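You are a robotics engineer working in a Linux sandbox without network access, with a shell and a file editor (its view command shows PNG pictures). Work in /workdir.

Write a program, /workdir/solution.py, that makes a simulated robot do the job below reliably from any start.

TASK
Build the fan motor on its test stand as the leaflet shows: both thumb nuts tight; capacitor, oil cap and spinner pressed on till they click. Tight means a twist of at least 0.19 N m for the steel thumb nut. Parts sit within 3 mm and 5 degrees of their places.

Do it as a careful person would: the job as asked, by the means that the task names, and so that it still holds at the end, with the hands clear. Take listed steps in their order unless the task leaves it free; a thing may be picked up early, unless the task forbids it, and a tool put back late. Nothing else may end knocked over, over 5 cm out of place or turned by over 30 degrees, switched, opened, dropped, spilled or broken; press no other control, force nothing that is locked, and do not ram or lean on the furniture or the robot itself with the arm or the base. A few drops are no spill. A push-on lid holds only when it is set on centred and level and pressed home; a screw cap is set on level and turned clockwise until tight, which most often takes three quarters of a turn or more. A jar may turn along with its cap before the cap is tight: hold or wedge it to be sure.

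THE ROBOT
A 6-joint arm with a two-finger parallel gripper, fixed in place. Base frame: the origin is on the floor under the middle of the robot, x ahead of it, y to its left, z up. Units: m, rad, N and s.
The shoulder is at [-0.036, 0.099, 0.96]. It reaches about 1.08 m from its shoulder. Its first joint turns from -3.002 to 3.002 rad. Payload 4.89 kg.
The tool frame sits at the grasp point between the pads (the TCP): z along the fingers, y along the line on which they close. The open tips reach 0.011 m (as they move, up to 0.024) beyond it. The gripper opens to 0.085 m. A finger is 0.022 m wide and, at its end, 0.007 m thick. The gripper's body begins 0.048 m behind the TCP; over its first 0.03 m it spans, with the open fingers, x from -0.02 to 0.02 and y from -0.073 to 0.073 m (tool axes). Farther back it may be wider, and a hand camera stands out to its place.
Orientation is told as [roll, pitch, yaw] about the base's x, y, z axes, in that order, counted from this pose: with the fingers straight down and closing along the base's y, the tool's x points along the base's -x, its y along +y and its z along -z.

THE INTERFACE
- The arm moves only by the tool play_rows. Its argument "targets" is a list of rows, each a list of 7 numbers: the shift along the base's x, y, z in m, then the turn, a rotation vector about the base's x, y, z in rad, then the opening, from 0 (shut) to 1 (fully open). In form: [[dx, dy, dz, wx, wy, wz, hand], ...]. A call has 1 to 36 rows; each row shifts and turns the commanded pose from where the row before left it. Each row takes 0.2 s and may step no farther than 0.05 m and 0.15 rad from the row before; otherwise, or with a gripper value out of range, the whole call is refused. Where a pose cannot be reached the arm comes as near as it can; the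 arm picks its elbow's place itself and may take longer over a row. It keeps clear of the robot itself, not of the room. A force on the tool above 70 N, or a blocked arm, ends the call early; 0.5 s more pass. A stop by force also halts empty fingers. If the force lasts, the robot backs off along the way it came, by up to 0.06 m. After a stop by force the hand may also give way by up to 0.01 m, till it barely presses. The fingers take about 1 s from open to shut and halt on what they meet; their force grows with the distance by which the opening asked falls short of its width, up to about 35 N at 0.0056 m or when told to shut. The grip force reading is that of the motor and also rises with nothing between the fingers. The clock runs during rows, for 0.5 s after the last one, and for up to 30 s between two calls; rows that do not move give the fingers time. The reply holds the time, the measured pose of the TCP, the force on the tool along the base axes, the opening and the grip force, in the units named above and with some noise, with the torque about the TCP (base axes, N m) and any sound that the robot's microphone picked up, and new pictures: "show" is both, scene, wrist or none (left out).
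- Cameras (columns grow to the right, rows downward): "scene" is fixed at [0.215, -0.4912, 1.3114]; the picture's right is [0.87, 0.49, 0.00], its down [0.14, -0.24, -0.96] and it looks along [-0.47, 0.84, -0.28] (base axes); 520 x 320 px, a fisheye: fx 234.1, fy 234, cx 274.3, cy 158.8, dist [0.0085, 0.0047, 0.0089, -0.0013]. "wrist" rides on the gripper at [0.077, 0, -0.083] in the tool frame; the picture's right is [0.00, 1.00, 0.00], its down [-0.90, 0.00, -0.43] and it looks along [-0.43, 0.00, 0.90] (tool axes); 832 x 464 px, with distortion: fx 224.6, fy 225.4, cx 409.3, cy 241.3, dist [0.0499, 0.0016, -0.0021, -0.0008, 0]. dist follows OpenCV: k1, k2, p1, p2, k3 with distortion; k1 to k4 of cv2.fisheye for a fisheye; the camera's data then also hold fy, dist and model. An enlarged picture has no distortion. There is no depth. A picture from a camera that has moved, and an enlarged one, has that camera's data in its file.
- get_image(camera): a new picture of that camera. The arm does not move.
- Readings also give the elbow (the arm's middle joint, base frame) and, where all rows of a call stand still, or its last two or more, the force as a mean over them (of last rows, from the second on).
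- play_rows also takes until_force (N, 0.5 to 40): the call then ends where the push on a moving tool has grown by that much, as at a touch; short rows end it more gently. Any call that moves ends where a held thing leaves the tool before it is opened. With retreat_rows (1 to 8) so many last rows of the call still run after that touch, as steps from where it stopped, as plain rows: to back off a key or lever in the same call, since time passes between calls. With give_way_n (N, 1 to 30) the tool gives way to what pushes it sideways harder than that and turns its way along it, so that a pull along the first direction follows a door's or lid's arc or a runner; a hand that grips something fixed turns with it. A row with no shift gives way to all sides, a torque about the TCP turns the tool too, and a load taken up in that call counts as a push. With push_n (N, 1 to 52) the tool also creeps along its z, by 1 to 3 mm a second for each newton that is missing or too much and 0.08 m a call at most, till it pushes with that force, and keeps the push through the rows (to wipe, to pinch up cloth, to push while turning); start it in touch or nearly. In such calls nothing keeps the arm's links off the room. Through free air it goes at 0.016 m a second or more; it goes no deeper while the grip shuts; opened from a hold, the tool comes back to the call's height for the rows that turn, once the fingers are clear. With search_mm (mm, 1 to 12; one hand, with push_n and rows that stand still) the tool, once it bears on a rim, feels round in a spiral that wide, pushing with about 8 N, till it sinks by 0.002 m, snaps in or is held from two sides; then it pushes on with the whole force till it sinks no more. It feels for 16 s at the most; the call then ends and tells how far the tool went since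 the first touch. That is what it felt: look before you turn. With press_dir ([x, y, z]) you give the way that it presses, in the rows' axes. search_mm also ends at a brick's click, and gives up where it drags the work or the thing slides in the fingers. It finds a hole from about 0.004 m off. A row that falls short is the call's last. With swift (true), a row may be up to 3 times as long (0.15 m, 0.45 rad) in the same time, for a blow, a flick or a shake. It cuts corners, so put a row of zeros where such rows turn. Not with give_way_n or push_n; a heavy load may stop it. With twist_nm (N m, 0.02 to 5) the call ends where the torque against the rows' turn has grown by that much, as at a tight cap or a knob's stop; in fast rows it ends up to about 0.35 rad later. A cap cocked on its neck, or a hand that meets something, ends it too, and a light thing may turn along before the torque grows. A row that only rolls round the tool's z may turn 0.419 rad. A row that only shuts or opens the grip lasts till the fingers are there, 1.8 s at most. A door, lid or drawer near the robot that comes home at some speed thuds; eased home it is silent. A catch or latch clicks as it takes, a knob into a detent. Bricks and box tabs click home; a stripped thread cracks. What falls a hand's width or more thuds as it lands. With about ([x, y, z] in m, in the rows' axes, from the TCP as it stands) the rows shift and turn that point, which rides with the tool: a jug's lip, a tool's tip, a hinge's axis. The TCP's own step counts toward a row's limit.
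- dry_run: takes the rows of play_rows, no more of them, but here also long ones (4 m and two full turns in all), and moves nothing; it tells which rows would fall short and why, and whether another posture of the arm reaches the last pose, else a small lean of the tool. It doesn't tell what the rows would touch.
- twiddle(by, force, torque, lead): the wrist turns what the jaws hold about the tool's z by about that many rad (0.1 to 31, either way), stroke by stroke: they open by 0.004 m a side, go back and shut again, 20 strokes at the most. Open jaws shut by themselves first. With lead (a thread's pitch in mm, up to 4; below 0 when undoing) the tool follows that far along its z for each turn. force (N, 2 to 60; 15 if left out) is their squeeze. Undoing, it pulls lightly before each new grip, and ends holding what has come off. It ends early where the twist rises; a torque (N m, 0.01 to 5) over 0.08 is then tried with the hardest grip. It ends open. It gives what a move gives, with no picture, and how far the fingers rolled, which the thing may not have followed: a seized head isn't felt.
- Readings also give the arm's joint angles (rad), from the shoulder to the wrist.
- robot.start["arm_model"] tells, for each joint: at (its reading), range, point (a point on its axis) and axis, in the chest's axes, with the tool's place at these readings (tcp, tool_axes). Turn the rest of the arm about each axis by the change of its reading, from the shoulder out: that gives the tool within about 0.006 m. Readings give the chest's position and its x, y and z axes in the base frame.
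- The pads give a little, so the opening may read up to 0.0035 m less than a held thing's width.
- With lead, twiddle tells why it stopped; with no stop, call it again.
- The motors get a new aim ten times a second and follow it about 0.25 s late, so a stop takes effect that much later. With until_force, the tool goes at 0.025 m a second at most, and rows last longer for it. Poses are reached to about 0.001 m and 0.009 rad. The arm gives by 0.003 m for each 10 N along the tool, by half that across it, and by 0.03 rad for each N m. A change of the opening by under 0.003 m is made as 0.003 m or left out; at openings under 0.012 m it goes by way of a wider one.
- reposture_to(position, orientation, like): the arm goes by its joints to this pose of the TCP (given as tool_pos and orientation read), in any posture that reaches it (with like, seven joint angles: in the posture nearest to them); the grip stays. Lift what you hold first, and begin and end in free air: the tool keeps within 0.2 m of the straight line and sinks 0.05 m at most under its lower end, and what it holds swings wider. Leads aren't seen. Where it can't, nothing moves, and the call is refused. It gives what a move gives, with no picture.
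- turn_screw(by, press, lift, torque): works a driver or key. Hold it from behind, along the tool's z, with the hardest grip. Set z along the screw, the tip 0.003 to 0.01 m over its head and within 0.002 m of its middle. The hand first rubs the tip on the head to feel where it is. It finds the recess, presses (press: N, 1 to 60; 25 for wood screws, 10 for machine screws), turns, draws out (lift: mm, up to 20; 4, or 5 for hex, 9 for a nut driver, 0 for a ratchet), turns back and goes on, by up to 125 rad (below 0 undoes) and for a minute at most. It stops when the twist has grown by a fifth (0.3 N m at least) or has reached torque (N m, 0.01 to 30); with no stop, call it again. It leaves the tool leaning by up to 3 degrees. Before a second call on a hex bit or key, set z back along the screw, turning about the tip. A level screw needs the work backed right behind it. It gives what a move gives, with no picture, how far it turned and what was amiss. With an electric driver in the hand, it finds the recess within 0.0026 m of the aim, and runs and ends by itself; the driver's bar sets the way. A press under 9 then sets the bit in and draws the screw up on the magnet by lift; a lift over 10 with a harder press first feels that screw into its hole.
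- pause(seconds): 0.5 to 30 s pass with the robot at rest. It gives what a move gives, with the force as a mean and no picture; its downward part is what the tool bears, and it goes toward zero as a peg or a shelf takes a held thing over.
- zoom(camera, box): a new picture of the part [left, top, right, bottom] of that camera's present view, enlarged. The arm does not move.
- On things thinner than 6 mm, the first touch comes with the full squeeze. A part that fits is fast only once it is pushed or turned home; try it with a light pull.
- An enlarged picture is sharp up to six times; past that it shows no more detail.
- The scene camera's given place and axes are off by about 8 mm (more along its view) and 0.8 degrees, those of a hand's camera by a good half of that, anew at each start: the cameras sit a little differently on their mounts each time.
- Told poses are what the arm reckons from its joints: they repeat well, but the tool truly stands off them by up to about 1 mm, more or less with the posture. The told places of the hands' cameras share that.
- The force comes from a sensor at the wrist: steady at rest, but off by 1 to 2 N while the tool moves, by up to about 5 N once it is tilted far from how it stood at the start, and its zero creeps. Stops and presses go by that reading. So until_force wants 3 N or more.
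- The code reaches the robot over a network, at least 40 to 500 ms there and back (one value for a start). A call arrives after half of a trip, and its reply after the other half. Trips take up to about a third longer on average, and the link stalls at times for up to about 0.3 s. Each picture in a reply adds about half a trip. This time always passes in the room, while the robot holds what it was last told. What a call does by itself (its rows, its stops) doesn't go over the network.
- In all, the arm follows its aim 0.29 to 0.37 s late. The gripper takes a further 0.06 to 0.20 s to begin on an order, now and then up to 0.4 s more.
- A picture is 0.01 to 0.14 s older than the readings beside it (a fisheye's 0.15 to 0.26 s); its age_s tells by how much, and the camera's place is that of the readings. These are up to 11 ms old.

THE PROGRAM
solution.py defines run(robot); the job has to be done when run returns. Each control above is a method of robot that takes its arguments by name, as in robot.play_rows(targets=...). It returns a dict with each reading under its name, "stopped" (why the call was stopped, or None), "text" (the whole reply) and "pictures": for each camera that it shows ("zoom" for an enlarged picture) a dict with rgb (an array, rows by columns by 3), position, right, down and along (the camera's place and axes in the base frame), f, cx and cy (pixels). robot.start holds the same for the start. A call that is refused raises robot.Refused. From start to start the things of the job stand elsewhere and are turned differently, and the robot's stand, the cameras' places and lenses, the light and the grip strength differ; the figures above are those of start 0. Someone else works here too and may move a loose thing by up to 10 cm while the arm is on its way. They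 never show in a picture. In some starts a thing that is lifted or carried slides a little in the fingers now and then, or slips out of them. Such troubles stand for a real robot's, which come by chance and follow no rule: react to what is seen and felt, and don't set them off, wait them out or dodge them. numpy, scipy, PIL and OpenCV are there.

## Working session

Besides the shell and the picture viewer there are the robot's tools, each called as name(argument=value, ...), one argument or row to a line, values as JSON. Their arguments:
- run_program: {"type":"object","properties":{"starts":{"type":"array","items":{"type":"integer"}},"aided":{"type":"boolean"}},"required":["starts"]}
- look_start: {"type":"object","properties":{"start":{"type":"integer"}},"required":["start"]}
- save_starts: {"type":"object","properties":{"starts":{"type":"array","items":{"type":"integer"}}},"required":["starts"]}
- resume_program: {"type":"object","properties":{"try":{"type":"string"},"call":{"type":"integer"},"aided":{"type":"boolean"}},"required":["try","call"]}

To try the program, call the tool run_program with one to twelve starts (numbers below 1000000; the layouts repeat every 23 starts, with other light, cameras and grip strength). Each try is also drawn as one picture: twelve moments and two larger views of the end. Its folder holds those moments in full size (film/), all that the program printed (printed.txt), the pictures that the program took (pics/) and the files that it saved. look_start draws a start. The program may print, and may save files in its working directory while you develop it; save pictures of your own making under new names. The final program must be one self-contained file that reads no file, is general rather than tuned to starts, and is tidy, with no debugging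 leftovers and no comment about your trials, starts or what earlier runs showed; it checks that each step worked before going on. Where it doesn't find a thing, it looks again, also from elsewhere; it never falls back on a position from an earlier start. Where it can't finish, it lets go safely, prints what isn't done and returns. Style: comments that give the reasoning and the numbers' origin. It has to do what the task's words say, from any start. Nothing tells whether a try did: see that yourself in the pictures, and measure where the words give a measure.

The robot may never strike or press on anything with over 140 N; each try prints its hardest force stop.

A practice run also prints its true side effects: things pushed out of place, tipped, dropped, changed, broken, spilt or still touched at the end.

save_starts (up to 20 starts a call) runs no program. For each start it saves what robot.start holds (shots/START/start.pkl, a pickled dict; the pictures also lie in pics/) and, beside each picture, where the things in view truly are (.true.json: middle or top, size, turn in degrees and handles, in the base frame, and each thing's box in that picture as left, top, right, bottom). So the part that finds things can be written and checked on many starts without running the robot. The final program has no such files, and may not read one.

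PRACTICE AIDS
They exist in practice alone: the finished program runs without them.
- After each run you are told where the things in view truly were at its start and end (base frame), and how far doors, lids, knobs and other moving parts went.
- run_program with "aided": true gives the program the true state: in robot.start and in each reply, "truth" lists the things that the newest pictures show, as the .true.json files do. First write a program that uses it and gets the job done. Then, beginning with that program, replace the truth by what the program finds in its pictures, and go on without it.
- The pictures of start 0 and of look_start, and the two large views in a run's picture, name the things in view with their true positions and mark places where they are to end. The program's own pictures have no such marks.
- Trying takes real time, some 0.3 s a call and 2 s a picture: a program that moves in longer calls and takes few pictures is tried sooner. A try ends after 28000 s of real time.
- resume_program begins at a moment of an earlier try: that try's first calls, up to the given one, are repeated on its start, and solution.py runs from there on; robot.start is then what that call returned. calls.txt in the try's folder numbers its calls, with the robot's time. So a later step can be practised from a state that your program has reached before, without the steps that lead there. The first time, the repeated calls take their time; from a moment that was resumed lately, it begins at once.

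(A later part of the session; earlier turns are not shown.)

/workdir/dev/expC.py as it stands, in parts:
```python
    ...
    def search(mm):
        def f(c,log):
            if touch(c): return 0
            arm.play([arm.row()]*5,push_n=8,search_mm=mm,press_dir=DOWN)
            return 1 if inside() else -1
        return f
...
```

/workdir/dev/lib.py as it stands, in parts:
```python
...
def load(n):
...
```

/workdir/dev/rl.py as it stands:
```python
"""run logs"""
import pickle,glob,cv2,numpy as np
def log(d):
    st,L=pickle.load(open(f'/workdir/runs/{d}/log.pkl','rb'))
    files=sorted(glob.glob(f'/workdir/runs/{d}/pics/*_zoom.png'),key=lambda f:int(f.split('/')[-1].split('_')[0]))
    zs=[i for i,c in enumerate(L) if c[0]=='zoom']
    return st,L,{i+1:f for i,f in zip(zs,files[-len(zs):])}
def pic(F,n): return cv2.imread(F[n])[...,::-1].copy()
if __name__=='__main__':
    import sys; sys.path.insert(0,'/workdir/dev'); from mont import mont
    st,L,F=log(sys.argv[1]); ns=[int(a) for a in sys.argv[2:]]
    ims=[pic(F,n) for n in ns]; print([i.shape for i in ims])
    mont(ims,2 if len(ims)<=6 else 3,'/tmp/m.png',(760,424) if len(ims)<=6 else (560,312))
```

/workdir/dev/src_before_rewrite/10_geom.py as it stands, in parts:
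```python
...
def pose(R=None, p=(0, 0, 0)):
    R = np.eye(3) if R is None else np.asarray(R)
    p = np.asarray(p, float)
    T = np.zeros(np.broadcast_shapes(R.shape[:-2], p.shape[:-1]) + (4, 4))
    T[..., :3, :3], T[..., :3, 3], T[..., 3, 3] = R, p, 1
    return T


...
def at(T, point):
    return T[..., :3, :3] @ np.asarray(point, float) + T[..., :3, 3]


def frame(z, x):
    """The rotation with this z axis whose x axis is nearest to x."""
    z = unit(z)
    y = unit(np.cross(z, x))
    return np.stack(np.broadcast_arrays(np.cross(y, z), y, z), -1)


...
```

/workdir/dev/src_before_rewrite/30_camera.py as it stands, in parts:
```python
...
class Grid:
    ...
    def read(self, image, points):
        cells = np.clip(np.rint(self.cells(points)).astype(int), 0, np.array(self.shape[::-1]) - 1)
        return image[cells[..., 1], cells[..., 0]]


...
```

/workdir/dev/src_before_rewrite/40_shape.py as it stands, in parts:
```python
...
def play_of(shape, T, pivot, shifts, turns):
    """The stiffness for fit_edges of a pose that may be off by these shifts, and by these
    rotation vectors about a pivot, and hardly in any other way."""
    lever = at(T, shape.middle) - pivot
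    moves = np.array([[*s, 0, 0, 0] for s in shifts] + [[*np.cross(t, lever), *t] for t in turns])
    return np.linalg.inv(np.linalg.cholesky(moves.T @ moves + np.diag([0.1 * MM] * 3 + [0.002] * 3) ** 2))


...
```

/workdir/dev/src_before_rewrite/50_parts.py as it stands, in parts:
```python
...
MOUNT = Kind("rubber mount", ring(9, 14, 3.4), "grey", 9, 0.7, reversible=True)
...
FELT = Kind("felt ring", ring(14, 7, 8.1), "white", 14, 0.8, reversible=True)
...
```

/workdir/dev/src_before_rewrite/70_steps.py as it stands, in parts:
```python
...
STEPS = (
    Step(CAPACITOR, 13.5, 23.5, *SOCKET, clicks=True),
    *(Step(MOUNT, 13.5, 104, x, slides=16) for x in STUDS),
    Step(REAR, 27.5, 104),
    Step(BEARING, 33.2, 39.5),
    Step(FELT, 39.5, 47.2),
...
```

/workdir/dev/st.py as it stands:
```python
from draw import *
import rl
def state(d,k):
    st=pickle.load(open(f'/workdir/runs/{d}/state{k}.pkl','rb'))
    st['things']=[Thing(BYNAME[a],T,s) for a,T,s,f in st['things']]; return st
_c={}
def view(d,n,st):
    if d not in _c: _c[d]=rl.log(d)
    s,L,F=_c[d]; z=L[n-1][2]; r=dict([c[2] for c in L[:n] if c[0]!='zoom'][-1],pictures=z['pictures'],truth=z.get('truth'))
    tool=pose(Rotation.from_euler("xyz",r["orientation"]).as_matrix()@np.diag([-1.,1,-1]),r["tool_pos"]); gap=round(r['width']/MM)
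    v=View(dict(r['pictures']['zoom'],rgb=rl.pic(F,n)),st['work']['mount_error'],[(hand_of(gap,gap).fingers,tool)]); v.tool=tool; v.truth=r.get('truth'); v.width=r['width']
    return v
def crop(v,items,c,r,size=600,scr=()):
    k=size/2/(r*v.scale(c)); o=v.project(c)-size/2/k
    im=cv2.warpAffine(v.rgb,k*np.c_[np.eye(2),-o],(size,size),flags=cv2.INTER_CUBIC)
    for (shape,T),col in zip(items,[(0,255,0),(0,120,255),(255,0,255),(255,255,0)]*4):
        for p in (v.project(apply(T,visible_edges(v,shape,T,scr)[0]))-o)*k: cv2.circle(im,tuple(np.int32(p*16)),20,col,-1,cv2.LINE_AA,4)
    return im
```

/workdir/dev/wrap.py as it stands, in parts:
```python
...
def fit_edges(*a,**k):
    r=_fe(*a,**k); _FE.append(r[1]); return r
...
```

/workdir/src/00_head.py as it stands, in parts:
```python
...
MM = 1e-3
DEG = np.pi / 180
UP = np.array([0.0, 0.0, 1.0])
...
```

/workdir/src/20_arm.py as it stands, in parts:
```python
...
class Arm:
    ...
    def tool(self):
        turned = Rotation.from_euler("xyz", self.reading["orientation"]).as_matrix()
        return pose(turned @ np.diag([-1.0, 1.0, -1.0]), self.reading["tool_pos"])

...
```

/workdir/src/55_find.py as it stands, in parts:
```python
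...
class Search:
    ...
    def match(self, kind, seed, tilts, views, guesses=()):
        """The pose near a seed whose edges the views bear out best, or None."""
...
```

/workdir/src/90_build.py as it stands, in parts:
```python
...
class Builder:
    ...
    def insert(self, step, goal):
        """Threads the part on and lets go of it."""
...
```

View /tmp/m.png

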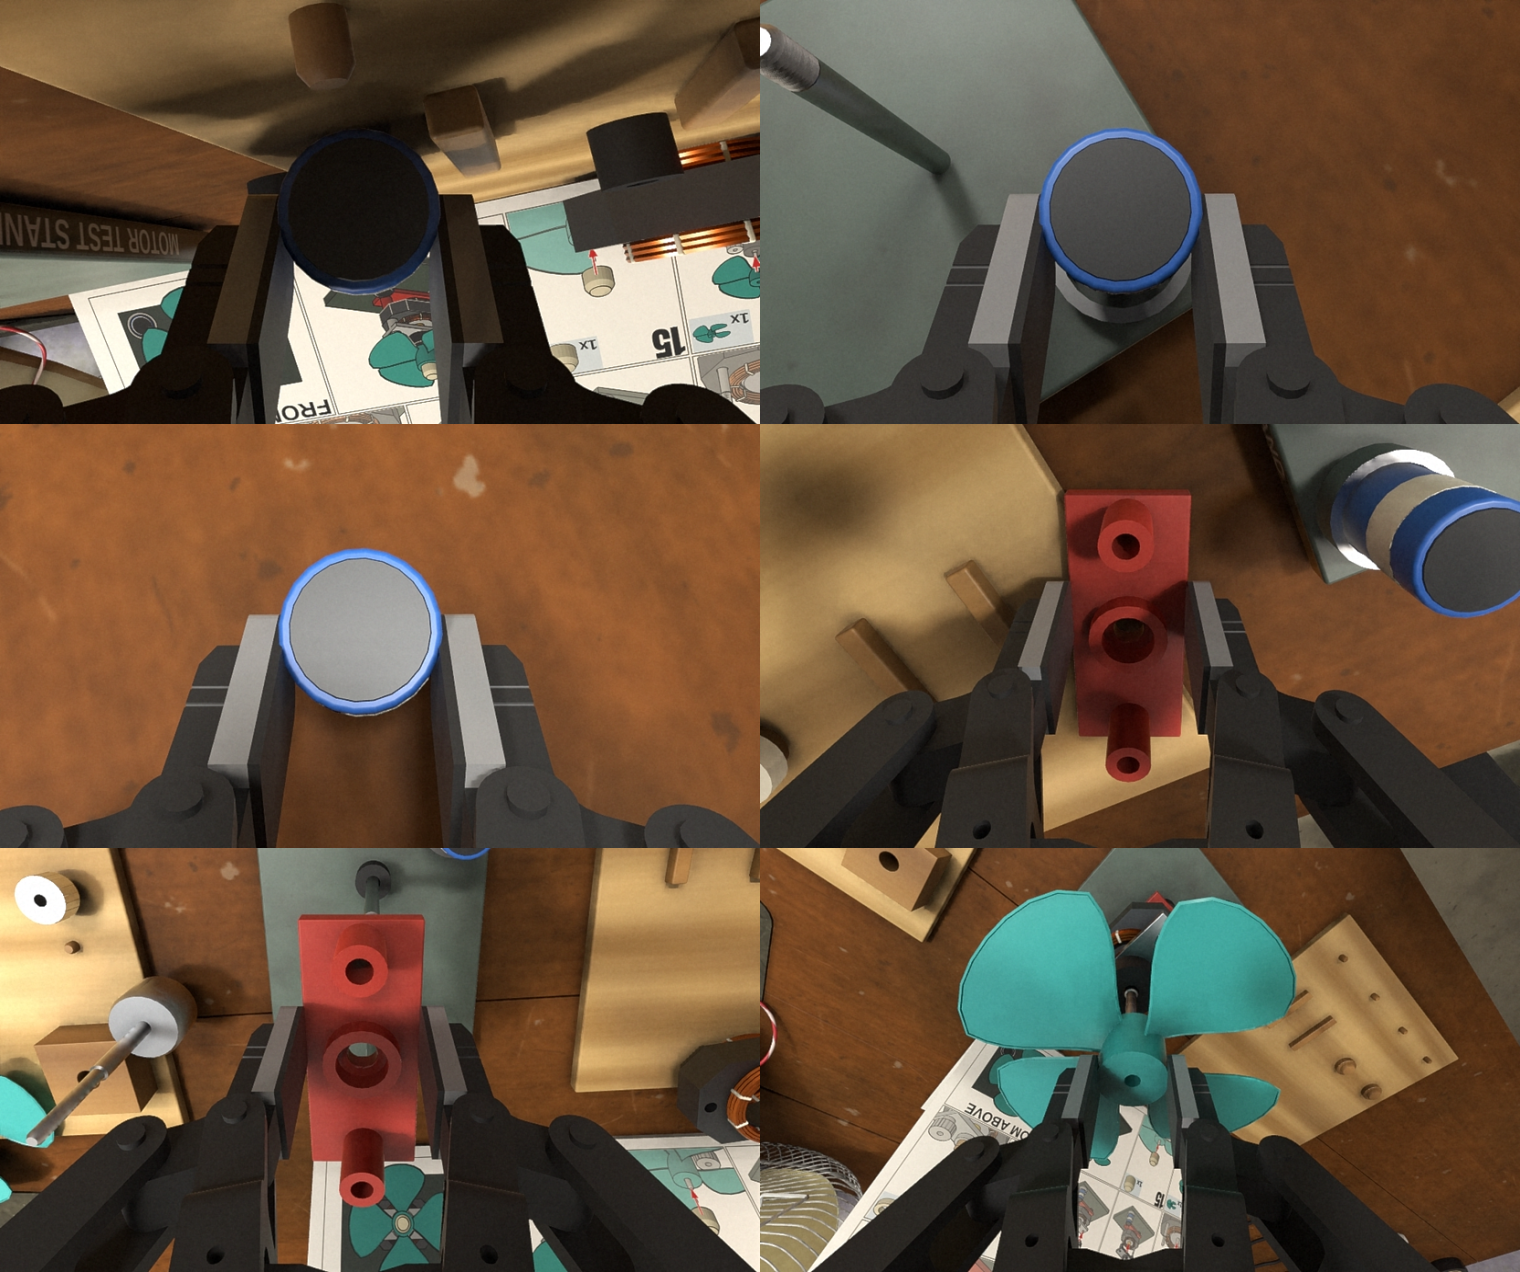

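```bash
cd /workdir && for s in 0 4 15; do for k in 5 13; do ./tr.sh 023_start$s $k $k | grep -v "confirm\|fit_rotor" | cut -c1-140; done; done
```

```text
STEP 5 felt ring at call 288
 #301 hold still- s0.60/0.60 moved [-0.38 0.58 0.08] [-0.14 0.2 0.09] |[0.6 -1.4 -0.2] tilt 0 (est 0)
 #302 take c3.1 w28.0/25.2 ff8 phi0 pick0 place0 goal [0. 0. 39.5] tilt0.0 yaw-165.0 last look s0.91
 #310 t668 u3.5 [-0.31 -0.19 47.59] F [-0.3 -0.6 0.5] Tz0.02 w25.2 T7
 #311 t670 u3.5 [-0.26 -0.1 47.59] F [-0.2 -0.6 0.6] Tz0.02 w25.2 T4
 #312 t672 push_=4 [-0.53 -0.6 47.38] F [0.2 -1.8 4.1] Tz0.01 w25.2 
 #327 t701 push_=4 [-2.39 1.07 46.28] F [-1.3 -3.1 3.7] Tz-0.02 w25.6  (x16)
 #329 t705 u3.5 [-2.08 0.42 39.39] F [0.2 -0.4 -0.3] Tz0.01 w25.2 T10
 #339 seat felt ring 0.4 s0.91 [-1.87 0.31 39.91] tilt1.8 yaw-165.0 |[0.6 -1.6 -1.] tilt 0 (est 2)
 #339 fit DONE felt ring t720 mem478
STEP 13 felt ring at call 868
 #881 hold still- s0.55/0.55 moved [-0.41 0.64 0.07] [-0.1 0.03 0.54] |[1.4 -1.6 -0.2] tilt 1 (est 0)
 #882 take c3.6 w28.0/25.6 ff8 phi0 pick0 place0 goal [-0. -0. 97.] tilt0.0 yaw165.0 last look s0.88
 #885 hold still0.10 s0.52/0.60 moved [-0.76 0.01 2.31] [-0.06 -1.98 -0.07] |[-1.1 -2. 2.1] tilt 2 (est 2)
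 #891 t2002 u3.5 [0.76 0.08 102.14] F [-0.6 0.3 0.4] Tz0.00 w25.6 T11
 #892 t2003 u3.5 [0.65 0.01 102.14] F [-0.2 0.7 0.3] Tz-0.01 w25.6 T4
 #893 t2005 push_=4.8 [-0.04 0.15 101.64] F [-2.1 -0.8 4.7] Tz0.00 w25.6 
 #899 t2017 push_=4.8 [-0.65 -0.61 99.12] F [2. -0.6 0.3] Tz0.00 w25.2  (x7)
 #900 t2019 u3.5 [-0.75 -0.42 97.71] F [0.1 -0.3 0.1] Tz-0.01 w25.6 T4
 #909 seat felt ring -0.2 s0.74 [-0.2 0.31 96.81] tilt1.1 yaw165.0 |[1.1 -1.7 -0.9] tilt 0 (est 1)
 #909 fit DONE felt ring t2033 mem550
STEP 5 felt ring at call 238
 #252 take raised Mishap('felt ring: the fingers did not close on it as they should')
 #266 hold still- s0.53/0.53 moved [-1.2 -1.29 -0.52] [-0.2 -0.49 0.55] |[1.7 -2. 1.5] tilt 6 (est 1)
 #267 t543 u15 [346.91 -59.21 25.82] F [-0.4 0.1 0.] Tz0.01 w23.5 stopped in row 4: the held thing left the tool; the commanded pose is 
 #269 take raised Mishap('felt ring: it slipped out of the fingers')
 #283 hold still- s0.60/0.60 moved [0.13 0.13 0.21] [-0.13 0.52 -0.04] |[-0.4 -1.5 0.1] tilt 14 (est 14)
 #284 take c3.3 w28.0/25.5 ff7 phi7 pick7 place6 goal [0. 0. 39.5] tilt0.0 yaw180.0 last look s0.88
 #288 hold still0.10 s0.46/0.52 moved [-0.48 -0.11 1.89] [-0.09 -1.13 0.49] |[-1.8 -0.8 1.9] tilt 1 (est 1)
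 #292 t584 u3.5 [-0.25 0.27 45.69] F [-0.3 0.4 1.1] Tz0.03 w25.5 T12
 #293 t586 u3.5 [-0.25 0.27 45.69] F [-0.1 -0.2 1.4] Tz0.04 w25.5 T4
 #294 t588 push_=5.3 [-0.53 -0.76 45.3] F [-1.4 -1.3 6.2] Tz0.03 w26.0 
 #303 t604 push_=5.3 [-1.56 -0.95 44.39] F [-2.9 -0.5 6.2] Tz0.02 w25.5  (x10)
 #305 t606 u3.5 [-1.38 -1.09 44.29] F [-0.3 -0.2 1.4] Tz0.04 w25.5 T4
 #306 t608 push_=5.3 [-1.59 -1.26 44.19] F [-1.3 -0.3 4.7] Tz0.02 w25.5 
 #316 t625 push_=5.3 [-2.26 -2.07 42.89] F [-1.7 -4. 7.5] Tz0.02 w25.5  (x11)
 #318 t628 u3.5 [-1.74 -1.92 42.28] F [0.1 0. 0.7] Tz0.01 w25.5 T5
 #319 t630 push_=5.3 [-1.47 -2.04 42.] F [0.8 -2.3 4.9] Tz0.02 w25.5 
 #329 t647 push_=5.3 [-1.55 -2.38 41.89] F [-1.6 -4.7 4.4] Tz0.02 w25.5  (x11)
 #330 t649 u3.5 [-1.51 -2.35 41.88] F [-1.7 -2.7 2.5] Tz0.02 w25.5 T4
 #347 seat felt ring None s0.79 [-0.49 -1.37 44.86] tilt25.2 yaw-156.7 |[-0.2 -2.5 -0.2] tilt 25 (est 25)
 #360 hold still- s0.44/0.44 moved [-0.31 0. -0.1] [-0.01 -1.59 0.03] |[-0.4 -1.6 -0.] tilt 26 (est 25)
 #361 take c8.7 w28.0/25.2 ff6 phi10 pick22 place12 goal [0. -0. 39.5] tilt0.0 yaw-0.0 last look s0.86
 #365 hold still0.24 s0.43/0.49 moved [-0.26 -1.48 0.83] [3.64 -1.34 1.43] |[1.7 -2.2 1.] tilt 2 (est 4)
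 #366 fit_stand v1 s0.75 [0.78 0.49 -0.] tilt0.0 yaw-0.2
 #371 insert raised Mishap('felt ring: it slipped out of the fingers')
 #378 seat felt ring 0.1 s0.92 [0.52 -0.67 39.58] tilt0.3 yaw0.0 |[-0.3 -1.8 -0.3] tilt 0 (est 0)
 #378 fit DONE felt ring t729 mem478 cpu19
STEP 13 felt ring at call 883
 #896 hold still- s0.60/0.60 moved [-0.42 -0.35 -0.] [-0.02 -0.04 0.11] |[0.6 -2.6 0.8] tilt 3 (est 0)
 #897 take c3.3 w28.0/25.2 ff8 phi0 pick0 place0 goal [0. -0. 97.] tilt0.0 yaw180.0 last look s0.87
 #900 hold still0.30 s0.56/0.65 moved [-0.79 0.83 2.41] [-3.08 -1.9 -0.02] |[-2.7 -0.8 3.] tilt 3 (est 4)
 #907 t1846 u3.5 [-0.78 -0.27 101.27] F [-0.7 0.2 1.7] Tz0.02 w25.2 T12
 #908 t1848 u3.5 [-0.91 -0.22 101.17] F [-0.5 0.6 1.7] Tz0.02 w25.2 T4
 #909 t1849 push_=5.4 [-0.91 -0.22 101.17] F [-0.8 -0.4 4.9] Tz0.01 w25.2 
 #924 t1876 push_=5.4 [-2.29 -0.65 98.27] F [-2.4 -2.2 2.1] Tz0.02 w24.9  (x16)
 #934 seat felt ring -1.3 s0.78 [0.04 -0.23 95.74] tilt0.8 yaw180.0 |[-0.6 -2. 0.6] tilt 0 (est 1)
 #934 fit DONE felt ring t1891 mem478
STEP 5 felt ring at call 329
 #343 take raised Mishap('felt ring: the fingers did not close on it as they should')
 #357 hold still- s0.68/0.68 moved [-0.17 0.62 0.16] [0.04 0.26 -0.92] |[0.3 0.5 -0.] tilt 0 (est 0)
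 #358 take c4.1 w28.0/25.5 ff5 phi0 pick0 place0 goal [-0. 0. 39.5] tilt0.0 yaw165.0 last look s0.89
 #362 hold still0.36 s0.65/0.66 moved [-0.4 -1.01 -0.02] [0.13 0.11 1.46] |[-0. 0.8 -0.6] tilt 0 (est 0)
 #366 t761 u3.5 [0.11 -0.18 47.54] F [-0.8 -0.4 0.6] Tz0.02 w25.5 T8
 #367 t763 u3.5 [0.03 -0.12 47.54] F [-0.5 -0.3 0.6] Tz0.03 w25.5 T4
 #368 t765 push_=3.7 [-0.16 -0.11 47.46] F [-0.7 -0.8 3.9] Tz0.01 w25.5 
 #370 t768 push_=3.7 [-1.03 -0.11 45.44] F [0. -0.4 1.4] Tz0.00 w25.5  (x3)
 #371 t770 u3.5 [-1.03 -0.11 42.44] F [-0.5 -0.2 0.2] Tz0.01 w25.5 T6
 #382 seat felt ring 0.2 s0.87 [-1.04 -0.05 39.7] tilt1.0 yaw165.0 |[-0.1 0.9 -0.8] tilt 0 (est 1)
 #382 fit DONE felt ring t787 mem474 cpu11
STEP 13 felt ring at call 881
 #894 hold still- s0.65/0.65 moved [-0.34 -0.14 0.05] [-0.05 0.22 -0.06] |[0. 1.3 -0.4] tilt 0 (est 0)
 #895 take c2.6 w28.0/25.5 ff6 phi0 pick0 place0 goal [0. 0. 97.] tilt0.0 yaw180.0 last look s0.90
 #904 t1914 u3.5 [-0.66 1.1 104.77] F [-0.2 0.1 0.2] Tz-0.01 w25.5 T9
 #905 t1916 u3.5 [-0.58 1.04 104.77] F [0. 0.2 0.4] Tz0.00 w25.5 T4
 #906 t1918 push_=3.4 [-0.77 0.73 104.67] F [-0.3 -1.5 3.6] Tz0.00 w25.5 
 #913 t1931 push_=3.4 [0.89 0.14 102.07] F [-0.4 0.4 -0.6] Tz0.00 w25.5  (x8)
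 #924 seat felt ring -0.0 s0.86 [0.91 0.45 96.98] tilt0.3 yaw-179.9 |[0.2 1.4 -1.1] tilt 0 (est 0)
 #924 fit DONE felt ring t1948 mem474
```

```bash
cd /workdir && cat > dev/t40.py <<'EOF'
from st import *
import re,sys
def holds(d):
    """(step, call, kind, first?) of all see_hold pictures, with the held pose rebuilt from the trace"""
    out=[];k=None
    for l in open(f'/workdir/runs/{d}/trace.txt'):
        if l.startswith('STEP'): k=int(l.split()[1])
        m=re.match(r'  #(\d+) see_hold',l)
        if m: out.append((k,int(m.group(1)),'still-' in l))
    return out
if __name__=='__main__':
  for d in ('023_start0','023_start4','023_start15','023_start1'):
    for k,n,first in holds(d):
        kind=STEPS[k].kind
        if kind not in (FELT,MOUNT) or first: continue
        st=state(d,k); v=view(d,n,st)
        c=[t for t in v.truth if ('felt' if kind is FELT else 'mount') in t['name']]
        if not c: continue
        tips=at(v.tool,[0,0,.02]); t=min(c,key=lambda t:np.linalg.norm(t['centre']-tips))
        y=v.tool[:3,1]; R=frame(UP,np.cross(y,UP)); T=pose(R,np.array(t['centre'])+[-.0005,-.0007,.0006]-kind.shape.middle)
        res=[]
        for sx in np.arange(.98,1.16,.02):
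            for sy in np.arange(.82,1.01,.02):
                A=T@np.diag([sx,sy,1,1])
                res.append((fit_edges(kind.shape,A,[v],2.5*MM,play_of(kind.shape,A,A[:3,3],np.diag([1,1,.5])*MM,[DEG*y]))[1],sx,sy))
        res.sort(reverse=True); w=2*kind.shape.tubes[0,2]
        print(d,n,kind.name,'w/W %.3f'%(v.width/w),' '.join('%.2f(%.2f,%.2f)'%r for r in res[:4]),'round %.2f'%[r[0] for r in res if abs(r[1]-1)<1e-6 and abs(r[2]-1)<1e-6][0])
EOF
cd dev && export OMP_NUM_THREADS=1 OPENBLAS_NUM_THREADS=1 && time python3 t40.py
```

```text
023_start0 140 rubber mount w/W 0.894 0.84(1.00,0.92) 0.82(1.00,0.94) 0.81(0.98,0.94) 0.80(1.00,0.90) round 0.59
023_start0 181 rubber mount w/W 0.894 0.75(0.98,0.90) 0.73(1.00,0.90) 0.73(0.98,0.88) 0.71(1.00,0.88) round 0.54
023_start0 306 felt ring w/W 0.900 0.81(1.00,0.92) 0.81(1.00,0.94) 0.81(1.02,0.92) 0.80(1.02,0.94) round 0.64
023_start0 885 felt ring w/W 0.914 0.71(1.00,0.94) 0.69(1.00,0.96) 0.69(1.02,0.94) 0.68(1.00,0.92) round 0.47
023_start4 108 rubber mount w/W 0.889 0.76(1.00,0.90) 0.75(0.98,0.92) 0.75(0.98,0.90) 0.73(0.98,0.94) round 0.53
023_start4 145 rubber mount w/W 0.872 0.69(0.98,0.90) 0.65(0.98,0.92) 0.65(1.00,0.90) 0.64(0.98,0.94) round 0.44
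023_start4 288 felt ring w/W 0.911 0.65(1.00,0.92) 0.64(0.98,0.92) 0.63(1.02,0.92) 0.62(1.00,0.94) round 0.41
023_start4 365 felt ring w/W 0.900 0.56(0.98,0.90) 0.55(1.00,0.92) 0.55(1.00,0.94) 0.55(0.98,0.92) round 0.44
023_start4 900 felt ring w/W 0.900 0.67(1.00,0.92) 0.67(1.00,0.96) 0.65(0.98,0.96) 0.65(1.02,0.96) round 0.55
023_start15 164 rubber mount w/W 0.917 0.80(1.00,0.96) 0.78(1.00,0.98) 0.76(1.00,0.94) 0.75(0.98,0.98) round 0.70
023_start15 201 rubber mount w/W 0.917 0.81(1.00,0.94) 0.80(1.00,0.96) 0.77(1.02,0.94) 0.76(1.00,0.92) round 0.66
023_start15 362 felt ring w/W 0.911 0.83(1.00,0.94) 0.82(1.02,0.94) 0.81(1.00,0.96) 0.81(1.02,0.96) round 0.66
023_start15 898 felt ring w/W 0.911 0.77(1.02,0.96) 0.76(1.02,0.94) 0.76(1.00,0.96) 0.75(1.00,0.94) round 0.65
023_start1 116 rubber mount w/W 0.911 0.82(1.00,0.90) 0.82(0.98,0.90) 0.81(1.02,0.90) 0.79(1.00,0.92) round 0.65
023_start1 150 rubber mount w/W 0.867 0.75(1.00,0.94) 0.74(1.00,0.92) 0.70(1.02,0.92) 0.70(0.98,0.94) round 0.58
real	0m44.317s
user	0m43.339s
sys	0m0.581s
```

```bash
cd /workdir && export OMP_NUM_THREADS=1 && python3 - <<'EOF'
import sys; sys.path.insert(0,'dev')
import rl,numpy as np
for d,a,b in (('023_start15',330,358),('023_start4',245,270)):
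    st,L,F=rl.log(d)
    for n in range(a,b):
        name,kw,r=L[n-1]
        if name=='zoom':
            print(n,'zoom',[(t['name'][-12:],t['centre'],t.get('tilt')) for t in r.get('truth',[]) if 'felt' in t['name']])
        else: print(n,len(kw['targets']),'op%.1f'%(kw['targets'][-1][6]*85.2),np.round(np.array(r['tool_pos'])*1e3,1),'w%.1f ff%.1f'%(r['width']*1e3,r['finger_force']),r['force'],(r['stopped'] or '')[:40])
EOF
python3 dev/rl.py 023_start15 333 335 339 347 353 357
```

```text
330 10 op85.2 [400.  810.7 955.3] w84.8 ff0.1 [-0.4, -0.2, -0.4] 
331 5 op85.2 [399.8 810.4 870.1] w84.8 ff0.1 [-0.8, -0.2, 0.3] 
332 zoom [('felt ring', [0.272, 0.824, 0.778], 0), ('felt ring', [0.314, 0.781, 0.778], 0)]
333 2 op85.2 [399.8 810.2 876.4] w84.8 ff0.1 [-0.5, -0.2, -0.6] 
334 8 op85.2 [187.3 864.5 875.4] w84.8 ff0.1 [0.4, -1.0, 0.0] 
335 zoom [('felt ring', [0.272, 0.824, 0.778], 0), ('felt ring', [0.314, 0.781, 0.778], 0)]
336 2 op35.0 [187.4 864.5 875.4] w34.7 ff0.1 [0.5, -0.9, 0.2] 
337 5 op35.0 [268.2 817.4 875.8] w34.7 ff0.1 [-0.6, 0.0, 0.0] 
338 3 op35.0 [268.6 817.4 830.4] w34.7 ff0.0 [-0.3, -0.2, -0.2] 
339 zoom [('felt ring', [0.272, 0.824, 0.778], 0), ('felt ring', [0.314, 0.781, 0.778], 0)]
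340 8 op35.0 [268.5 817.7 803.4] w34.7 ff0.1 [-0.8, -0.2, 0.0] 
341 2 op23.5 [269.4 817.7 805.5] w21.6 ff0.9 [-0.8, -1.1, 3.5] 
342 2 op35.0 [269.5 817.7 805.6] w35.6 ff0.0 [-0.9, -0.2, -0.9] 
343 4 op35.0 [268.5 817.  823. ] w35.6 ff0.0 [-0.6, -0.1, -1.0] 
344 4 op35.0 [268.9 817.7 890.7] w35.6 ff0.0 [-0.3, -0.2, -0.9] 
345 2 op85.2 [268.9 817.7 890.7] w85.1 ff0.0 [-0.7, -0.2, -0.5] 
346 5 op85.2 [196.8 906.3 890.2] w85.1 ff0.1 [-0.1, -0.9, 0.5] 
347 zoom [('felt ring', [0.271, 0.824, 0.778], 0), ('felt ring', [0.314, 0.782, 0.778], 0)]
348 8 op85.2 [364.9 782.1 889.7] w85.1 ff0.1 [-1.3, 0.4, -0.2] 
349 2 op85.2 [363.8 782.1 868.3] w85.1 ff0.0 [-0.7, 0.2, 0.1] 
350 zoom [('felt ring', [0.271, 0.824, 0.778], 0), ('felt ring', [0.314, 0.782, 0.778], 0)]
351 2 op35.0 [363.8 782.  868.4] w34.4 ff0.1 [-0.7, 0.2, 0.1] 
352 9 op35.0 [270.4 817.1 868.1] w34.4 ff0.1 [-0.4, 0.0, -0.5] 
353 3 op35.0 [270.6 817.1 831. ] w34.4 ff0.0 [-0.9, -0.2, 0.2] 
354 zoom [('felt ring', [0.271, 0.824, 0.778], 0), ('felt ring', [0.314, 0.782, 0.778], 0)]
355 8 op35.0 [271.1 817.  803.2] w34.4 ff0.1 [-0.6, -0.1, -0.2] 
356 2 op23.5 [271.1 817.1 803.4] w25.5 ff4.6 [0.1, -0.4, 0.1] 
357 zoom [('felt ring', [0.271, 0.824, 0.779], 0), ('felt ring', [0.314, 0.782, 0.778], 0)]
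245 2 op35.0 [188.3 867.2 875.5] w35.6 ff0.1 [1.1, -0.2, 0.5] 
246 5 op35.0 [273.4 824.5 875.5] w35.6 ff0.0 [-0.1, 0.0, 0.4] 
247 3 op35.0 [271.6 825.8 830. ] w35.6 ff0.0 [-0.1, -0.1, 1.0] 
248 zoom [('felt ring', [0.272, 0.824, 0.778], 0), ('felt ring', [0.315, 0.781, 0.778], 0)]
249 8 op35.0 [273.6 825.5 801.4] w35.6 ff0.1 [-0.5, 0.1, 1.1] 
250 2 op23.5 [272.6 825.9 804.7] w23.5 ff1.3 [-2.2, -0.2, 4.6] 
251 2 op35.0 [272.5 825.9 804.9] w34.7 ff0.1 [0.0, 0.3, 0.0] 
252 4 op35.0 [273.4 825.2 822.3] w34.7 ff0.0 [-0.1, 0.0, 0.0] 
253 4 op35.0 [273.4 825.2 889.1] w34.7 ff0.0 [-0.5, -0.1, 0.3] 
254 2 op85.2 [273.4 825.2 889.1] w85.1 ff0.0 [-0.3, -0.4, 0.3] 
255 5 op85.2 [198.  909.4 889.5] w85.1 ff0.0 [0.6, 0.2, 0.6] 
256 zoom [('felt ring', [0.273, 0.824, 0.778], 0), ('felt ring', [0.315, 0.781, 0.778], 0)]
257 8 op85.2 [363.8 785.  889. ] w85.1 ff0.0 [-0.7, 0.5, 0.5] 
258 2 op85.2 [364.4 785.5 866.8] w85.1 ff0.1 [-0.8, 0.5, 0.8] 
259 zoom [('felt ring', [0.273, 0.824, 0.778], 0), ('felt ring', [0.315, 0.781, 0.778], 0)]
260 2 op35.0 [364.4 785.5 867. ] w34.4 ff0.1 [-0.2, 0.0, 1.0] 
261 11 op35.0 [274.1 825.1 866.9] w34.7 ff0.0 [-0.1, -0.2, 0.4] 
262 3 op35.0 [273.9 825.7 829.8] w34.7 ff0.1 [0.0, 0.3, 1.0] 
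263 zoom [('felt ring', [0.273, 0.824, 0.778], 0), ('felt ring', [0.315, 0.781, 0.778], 0)]
264 8 op35.0 [273.9 825.4 801.8] w34.4 ff0.0 [0.1, 0.0, 1.3] 
265 2 op23.5 [272.6 825.2 803.9] w24.9 ff5.6 [-3.6, -1.4, 4.3] 
266 zoom [('felt ring', [0.274, 0.825, 0.78], 6), ('felt ring', [0.315, 0.782, 0.778], 0)]
267 8 op23.5 [273.8 826.2 814.9] w23.5 ff0.2 [-0.4, 0.1, 0.0] stopped in row 4: the held thing left th
268 2 op35.0 [274.1 826.1 815.1] w34.7 ff0.0 [-0.5, 0.3, 0.0] 
269 4 op35.0 [273.7 825.8 834.8] w34.7 ff0.0 [-0.1, 0.6, 0.1] Traceback (most recent call last):
  File "/workdir/dev/rl.py", line 12, in <module>
    ims=[pic(F,n) for n in ns]; print([i.shape for i in ims])
         ~~~^^^^^
  File "/workdir/dev/rl.py", line 8, in pic
    def pic(F,n): return cv2.imread(F[n])[...,::-1].copy()
                                    ~^^^
KeyError: 333
```

```bash
cd /workdir && export OMP_NUM_THREADS=1 && python3 dev/rl.py 023_start15 332 335 339 357; python3 -c "
import json
for t in json.load(open('shots/15/pics/000_wrist.true.json')) if 0 else []: pass
"; ls shots/15 shots/15/pics; python3 - <<'EOF'
import sys; sys.path.insert(0,'/workdir/dev')
import rl
st,L,F=rl.log('023_start15')
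print([t for t in L[338][2]['truth'] if 'felt' in t['name']][0])
EOF
```

```text
[(461, 832, 3), (461, 832, 3), (461, 832, 3), (461, 832, 3)]
shots/15:
pics
start.pkl

shots/15/pics:
000_scene.json
000_scene.png
000_scene.true.json
000_wrist.json
000_wrist.png
000_wrist.true.json
{'name': 'felt ring', 'centre': [0.272, 0.824, 0.778], 'size': [0.028, 0.028, 0.007], 'yaw': -45.0, 'tilt': 0, 'foot_top_z': [0.775, 0.782]}
```

View /tmp/m.png

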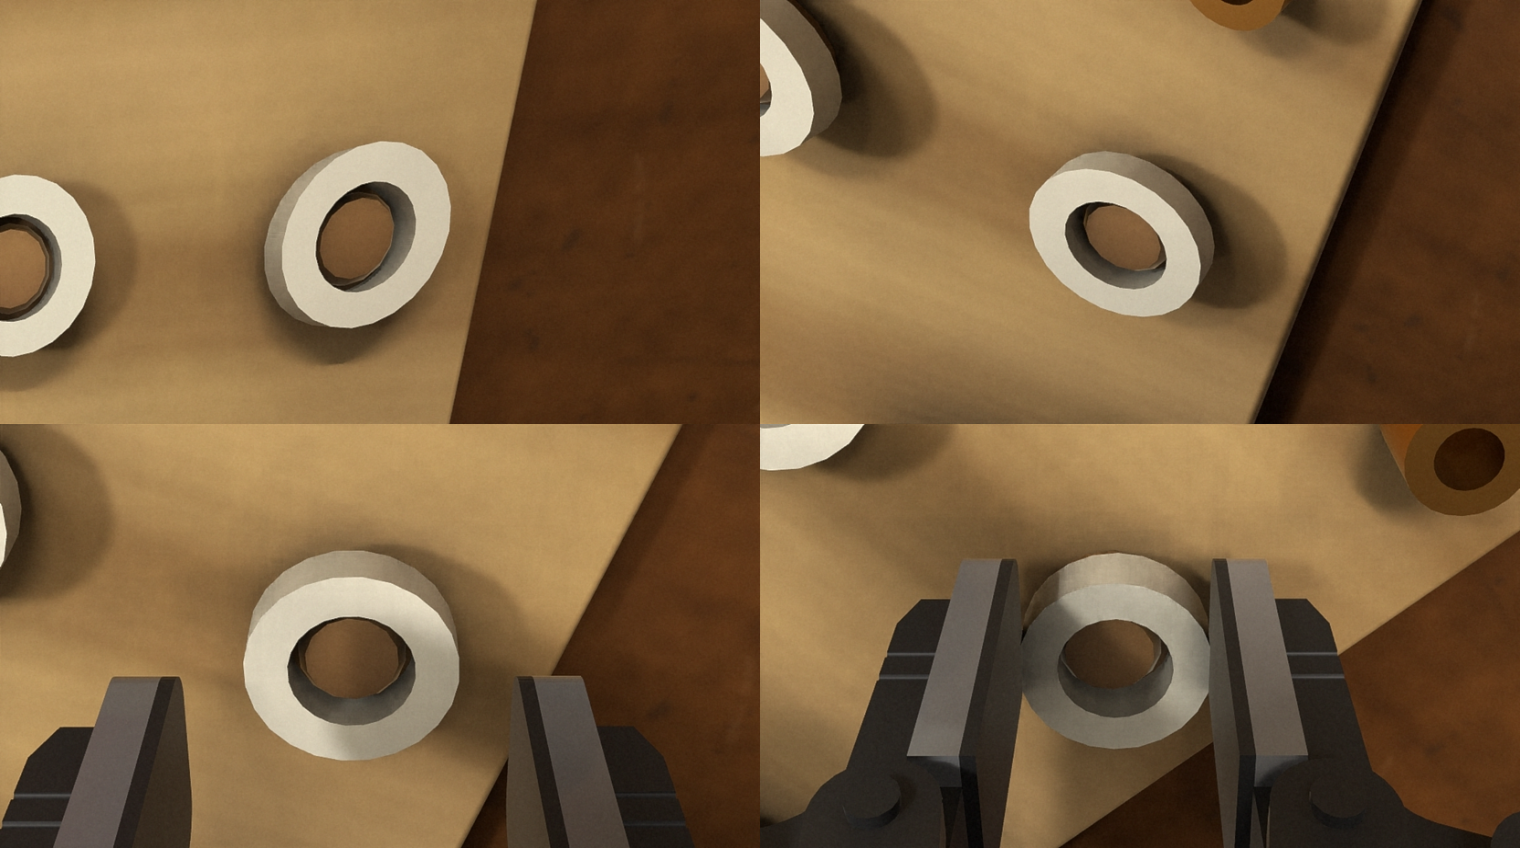

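```bash
cd /workdir && for s in 0 4 15; do echo == $s; python3 - $s <<'EOF'
import sys,re
L=open('/workdir/runs/023_start%s/trace.txt'%sys.argv[1]).read().split('\n')
first=None;n=0;out=''
for l in L:
    l=re.sub(r' +',' ',l).replace('[ ','[').replace(' ]',']')
    if l.startswith('STEP'): first=None;n=0;last=None;st=l.split(' at')[0][5:]
    if 'push_=' in l: n+=1
    if ('until=3.5' in l or 'push_' in l):
        p=re.search(r'\[.*?\]',l).group(0); last=p
        if first is None and 'stopped in' in l: first=p
    if ' seat ' in l: print(st,'first stop',first,'last',last,'rubs',n,'| seat',re.search(r's\d.*?yaw',l).group(0)[:-4]); first=None;n=0
EOF
done
```

```text
== 0
0 capacitor first stop [-60.35 550.22 12.85] last [64.1 -38.89 15.8] rubs 7 | seat s0.76 [64.18 -40.1 14.04] tilt0.1
1 rubber mount first stop [-36.76 0.07 100.37] last [-36.43 0. 11.37] rubs 4 | seat s0.85 [-35.63 0.31 13.79] tilt0.9
2 rubber mount first stop [35.61 -0.85 104.6] last [36.33 0.73 14.53] rubs 5 | seat s0.78 [36. -0.08 13.85] tilt0.6
3 red bracket first stop [-0.02 0.15 95.55] last [-0.52 -0.26 27.55] rubs 3 | seat s0.75 [-0.01 0.24 27.36] tilt0.1
4 bearing first stop [0.28 0.66 39.58] last [0.54 -0.49 33.88] rubs 4 | seat s0.88 [0.9 0.19 33.61] tilt0.9
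5 felt ring first stop [-0.31 -0.19 47.59] last [-2.15 0.13 39.39] rubs 16 | seat s0.91 [-1.87 0.31 39.91] tilt1.8
6 stator first stop [-0.07 0.26 45.04] last [-0.44 -0.04 44.94] rubs 0 | seat s0.58 [0.08 0.01 44.58] tilt0.1
7 rotor first stop [0.1 -0.57 51.96] last [-0.36 1.45 27.46] rubs 15 | seat s0.50 [-0.36 0.19 29.97] tilt0.5
8 spacer first stop None last [0.26 -0.33 78.18] rubs 0 | seat s0.81 [0.01 0.29 72.69] tilt0.6
9 silver bracket first stop [-0.21 0.09 69.66] last [-0.32 0.12 69.56] rubs 0 | seat s0.67 [0.59 0.13 69.99] tilt0.3
10 thumb nut first stop [-35.97 0.25 96.91] last [-36. 0.25 96.9] rubs 0 | seat s0.74 [-36.23 0.31 96.55] tilt0.5
10 thumb nut first stop None last [-36. 0.25 96.9] rubs 0 | seat s0.66 [-36.1 0.2 90.71] tilt0.1
11 thumb nut first stop [35.93 -0.04 96.92] last [35.93 -0.04 96.92] rubs 0 | seat s0.65 [35.7 0.37 96.88] tilt1.6
11 thumb nut first stop None last [35.93 -0.04 96.92] rubs 0 | seat s0.63 [35.81 0.25 90.68] tilt1.1
12 bearing first stop [-0.74 0.85 96.93] last [-0.54 0.81 91.04] rubs 1 | seat s0.72 [0.41 0.1 90.77] tilt1.2
13 felt ring first stop [0.76 0.08 102.14] last [-0.75 -0.42 97.71] rubs 7 | seat s0.74 [-0.2 0.31 96.81] tilt1.1
14 oil cap first stop [0.39 0.41 92.24] last [0.39 0.41 92.24] rubs 0 | seat s0.76 [0.58 0.15 90.72] tilt0.5
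15 fan blade first stop [-0.44 0.25 111.67] last [-0.44 0.25 111.57] rubs 0 | seat s0.66 [-0.11 0.51 111.61] tilt0.7
16 spinner first stop [-0.44 0.91 142.32] last [-0.44 0.91 142.32] rubs 0 | seat s0.87 [-0.06 0.35 140.63] tilt0.3
== 4
0 capacitor first stop [63.82 -39.37 13.12] last [63.82 -39.37 13.12] rubs 0 | seat s0.88 [63.94 -39.87 13.85] tilt0.2
1 rubber mount first stop [-36.16 0.32 90.31] last [-36.56 -0.68 27.51] rubs 3 | seat s0.89 [-35.8 -0.24 13.62] tilt0.5
2 rubber mount first stop [35.25 0.38 104.45] last [36.79 -0.14 14.05] rubs 1 | seat s0.87 [36.03 0.68 13.22] tilt0.6
3 red bracket first stop [0.14 -0.19 85.02] last [-0.96 0.17 27.22] rubs 2 | seat s0.77 [-0.43 0.27 27.2] tilt0.5
4 bearing first stop [0.2 0.4 39.39] last [-0.1 1.22 33.19] rubs 5 | seat s0.94 [-0.98 0.33 33.06] tilt0.3
5 felt ring first stop [-0.25 0.27 45.69] last [-1.51 -2.35 41.88] rubs 32 | seat s0.79 [-0.49 -1.37 44.86] tilt25.2
5 felt ring first stop [-0.5 0.26 43.54] last [-0.5 0.26 43.54] rubs 0 | seat s0.92 [0.52 -0.67 39.58] tilt0.3
6 stator first stop [0.07 -0.31 84.09] last [-0.08 -0.09 44.49] rubs 4 | seat s0.56 [0.61 0.37 44.47] tilt0.3
7 rotor first stop [-1.06 -0.24 50.02] last [0.11 -1.15 27.13] rubs 10 | seat s0.50 [-0.84 0.04 29.4] tilt1.0
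8 spacer first stop None last [0.12 0.23 77.56] rubs 0 | seat s0.78 [0.59 0.81 72.09] tilt1.4
9 silver bracket first stop [-0.14 0.03 91.37] last [-0.52 0.77 69.66] rubs 2 | seat s0.70 [0.4 0.28 69.05] tilt0.1
10 thumb nut first stop [-36.15 0.6 96.41] last [-36.15 0.6 96.41] rubs 0 | seat s0.74 [-36.16 0.17 96.05] tilt0.2
10 thumb nut first stop None last [-36.15 0.6 96.41] rubs 0 | seat s0.72 [-36.19 0.31 90.05] tilt0.2
11 thumb nut first stop [35.55 0.82 96.25] last [35.55 0.82 96.25] rubs 0 | seat s0.80 [36.09 -0.03 96.39] tilt0.4
11 thumb nut first stop None last [35.55 0.82 96.25] rubs 0 | seat s0.70 [36.08 0.01 90.22] tilt0.2
12 bearing first stop [0.62 -0.36 111.11] last [-0.33 0.31 90.11] rubs 2 | seat s0.72 [0.54 0.19 90.04] tilt0.5
13 felt ring first stop [-0.78 -0.27 101.27] last [-2.86 -0.35 96.27] rubs 16 | seat s0.78 [0.04 -0.23 95.74] tilt0.8
14 oil cap first stop [-0.19 -0.58 91.37] last [-0.19 -0.58 91.37] rubs 0 | seat s0.76 [0.32 0.37 90.42] tilt0.4
15 fan blade first stop [-0.34 0.25 110.75] last [-0.34 0.25 110.85] rubs 0 | seat s0.68 [0.34 0.1 111.13] tilt0.9
16 spinner first stop None last [0.12 -0.15 141.41] rubs 0 | seat s0.83 [0.19 0.07 140.29] tilt0.2
== 15
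0 capacitor first stop [63.59 -40. 23.62] last [63.51 -39.78 14.98] rubs 22 | seat s0.80 [64.11 -39.85 14.28] tilt0.3
1 rubber mount first stop [-35.98 0.63 89.11] last [-36.02 0.28 12.61] rubs 1 | seat s0.92 [-35.63 0.12 13.96] tilt0.7
2 rubber mount first stop [36.13 0.57 101.88] last [35.81 0.05 12.78] rubs 1 | seat s0.87 [36.16 -0.36 13.66] tilt0.5
3 red bracket first stop [-0.09 0.06 27.91] last [-0.09 0.06 27.91] rubs 0 | seat s0.76 [-0.31 -0.03 27.81] tilt0.1
4 bearing first stop [0.28 0.21 39.75] last [-1.04 0.22 33.45] rubs 3 | seat s0.94 [-0.65 0.47 33.74] tilt0.2
5 felt ring first stop [0.11 -0.18 47.54] last [-1.26 -0.11 39.34] rubs 3 | seat s0.87 [-1.04 -0.05 39.7] tilt1.0
6 stator first stop [0.23 -0.54 84.36] last [0.41 0.03 45.05] rubs 2 | seat s0.62 [-0.01 0.22 44.66] tilt0.2
7 rotor first stop None last [-0.74 0.45 29.08] rubs 0 | seat s0.54 [-0.17 0.29 29.2] tilt0.2
8 spacer first stop None last [-0.62 0.19 74.54] rubs 0 | seat s0.86 [-0.36 0.08 72.46] tilt0.7
9 silver bracket first stop [-0.53 -0.13 90.77] last [-1.26 -0.47 69.51] rubs 3 | seat s0.71 [-0.42 -0.4 69.33] tilt0.9
10 thumb nut first stop [-36.26 -0.02 96.98] last [-36.22 -0.08 96.98] rubs 0 | seat s0.82 [-36.16 0.33 96.43] tilt0.2
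10 thumb nut first stop None last [-36.22 -0.08 96.98] rubs 0 | seat s0.75 [-36.02 0.16 90.37] tilt0.5
11 thumb nut first stop [35.45 0.1 96.92] last [35.45 0.1 96.92] rubs 0 | seat s0.76 [35.84 -0.15 96.32] tilt0.2
11 thumb nut first stop None last [35.45 0.1 96.92] rubs 0 | seat s0.66 [36.09 -0.06 90.64] tilt0.2
12 bearing first stop [0.08 0.22 112.17] last [-0.46 -0.89 90.96] rubs 9 | seat s0.81 [0.15 -0.17 90.79] tilt0.9
13 felt ring first stop [-0.66 1.1 104.77] last [0.84 0.2 96.87] rubs 8 | seat s0.86 [0.91 0.45 96.98] tilt0.3
14 oil cap first stop [-0.08 0.39 91.92] last [-0.08 0.39 91.92] rubs 0 | seat s0.80 [-0.15 0.53 91.38] tilt0.4
15 fan blade first stop None last [-0.72 -0.02 110.18] rubs 0 | seat s0.70 [-0.21 -0.03 111.46] tilt0.8
16 spinner first stop [-1.17 -0.16 141.82] last [-1.17 -0.16 141.82] rubs 0 | seat s0.87 [-0.26 0.68 140.92] tilt0.4
```

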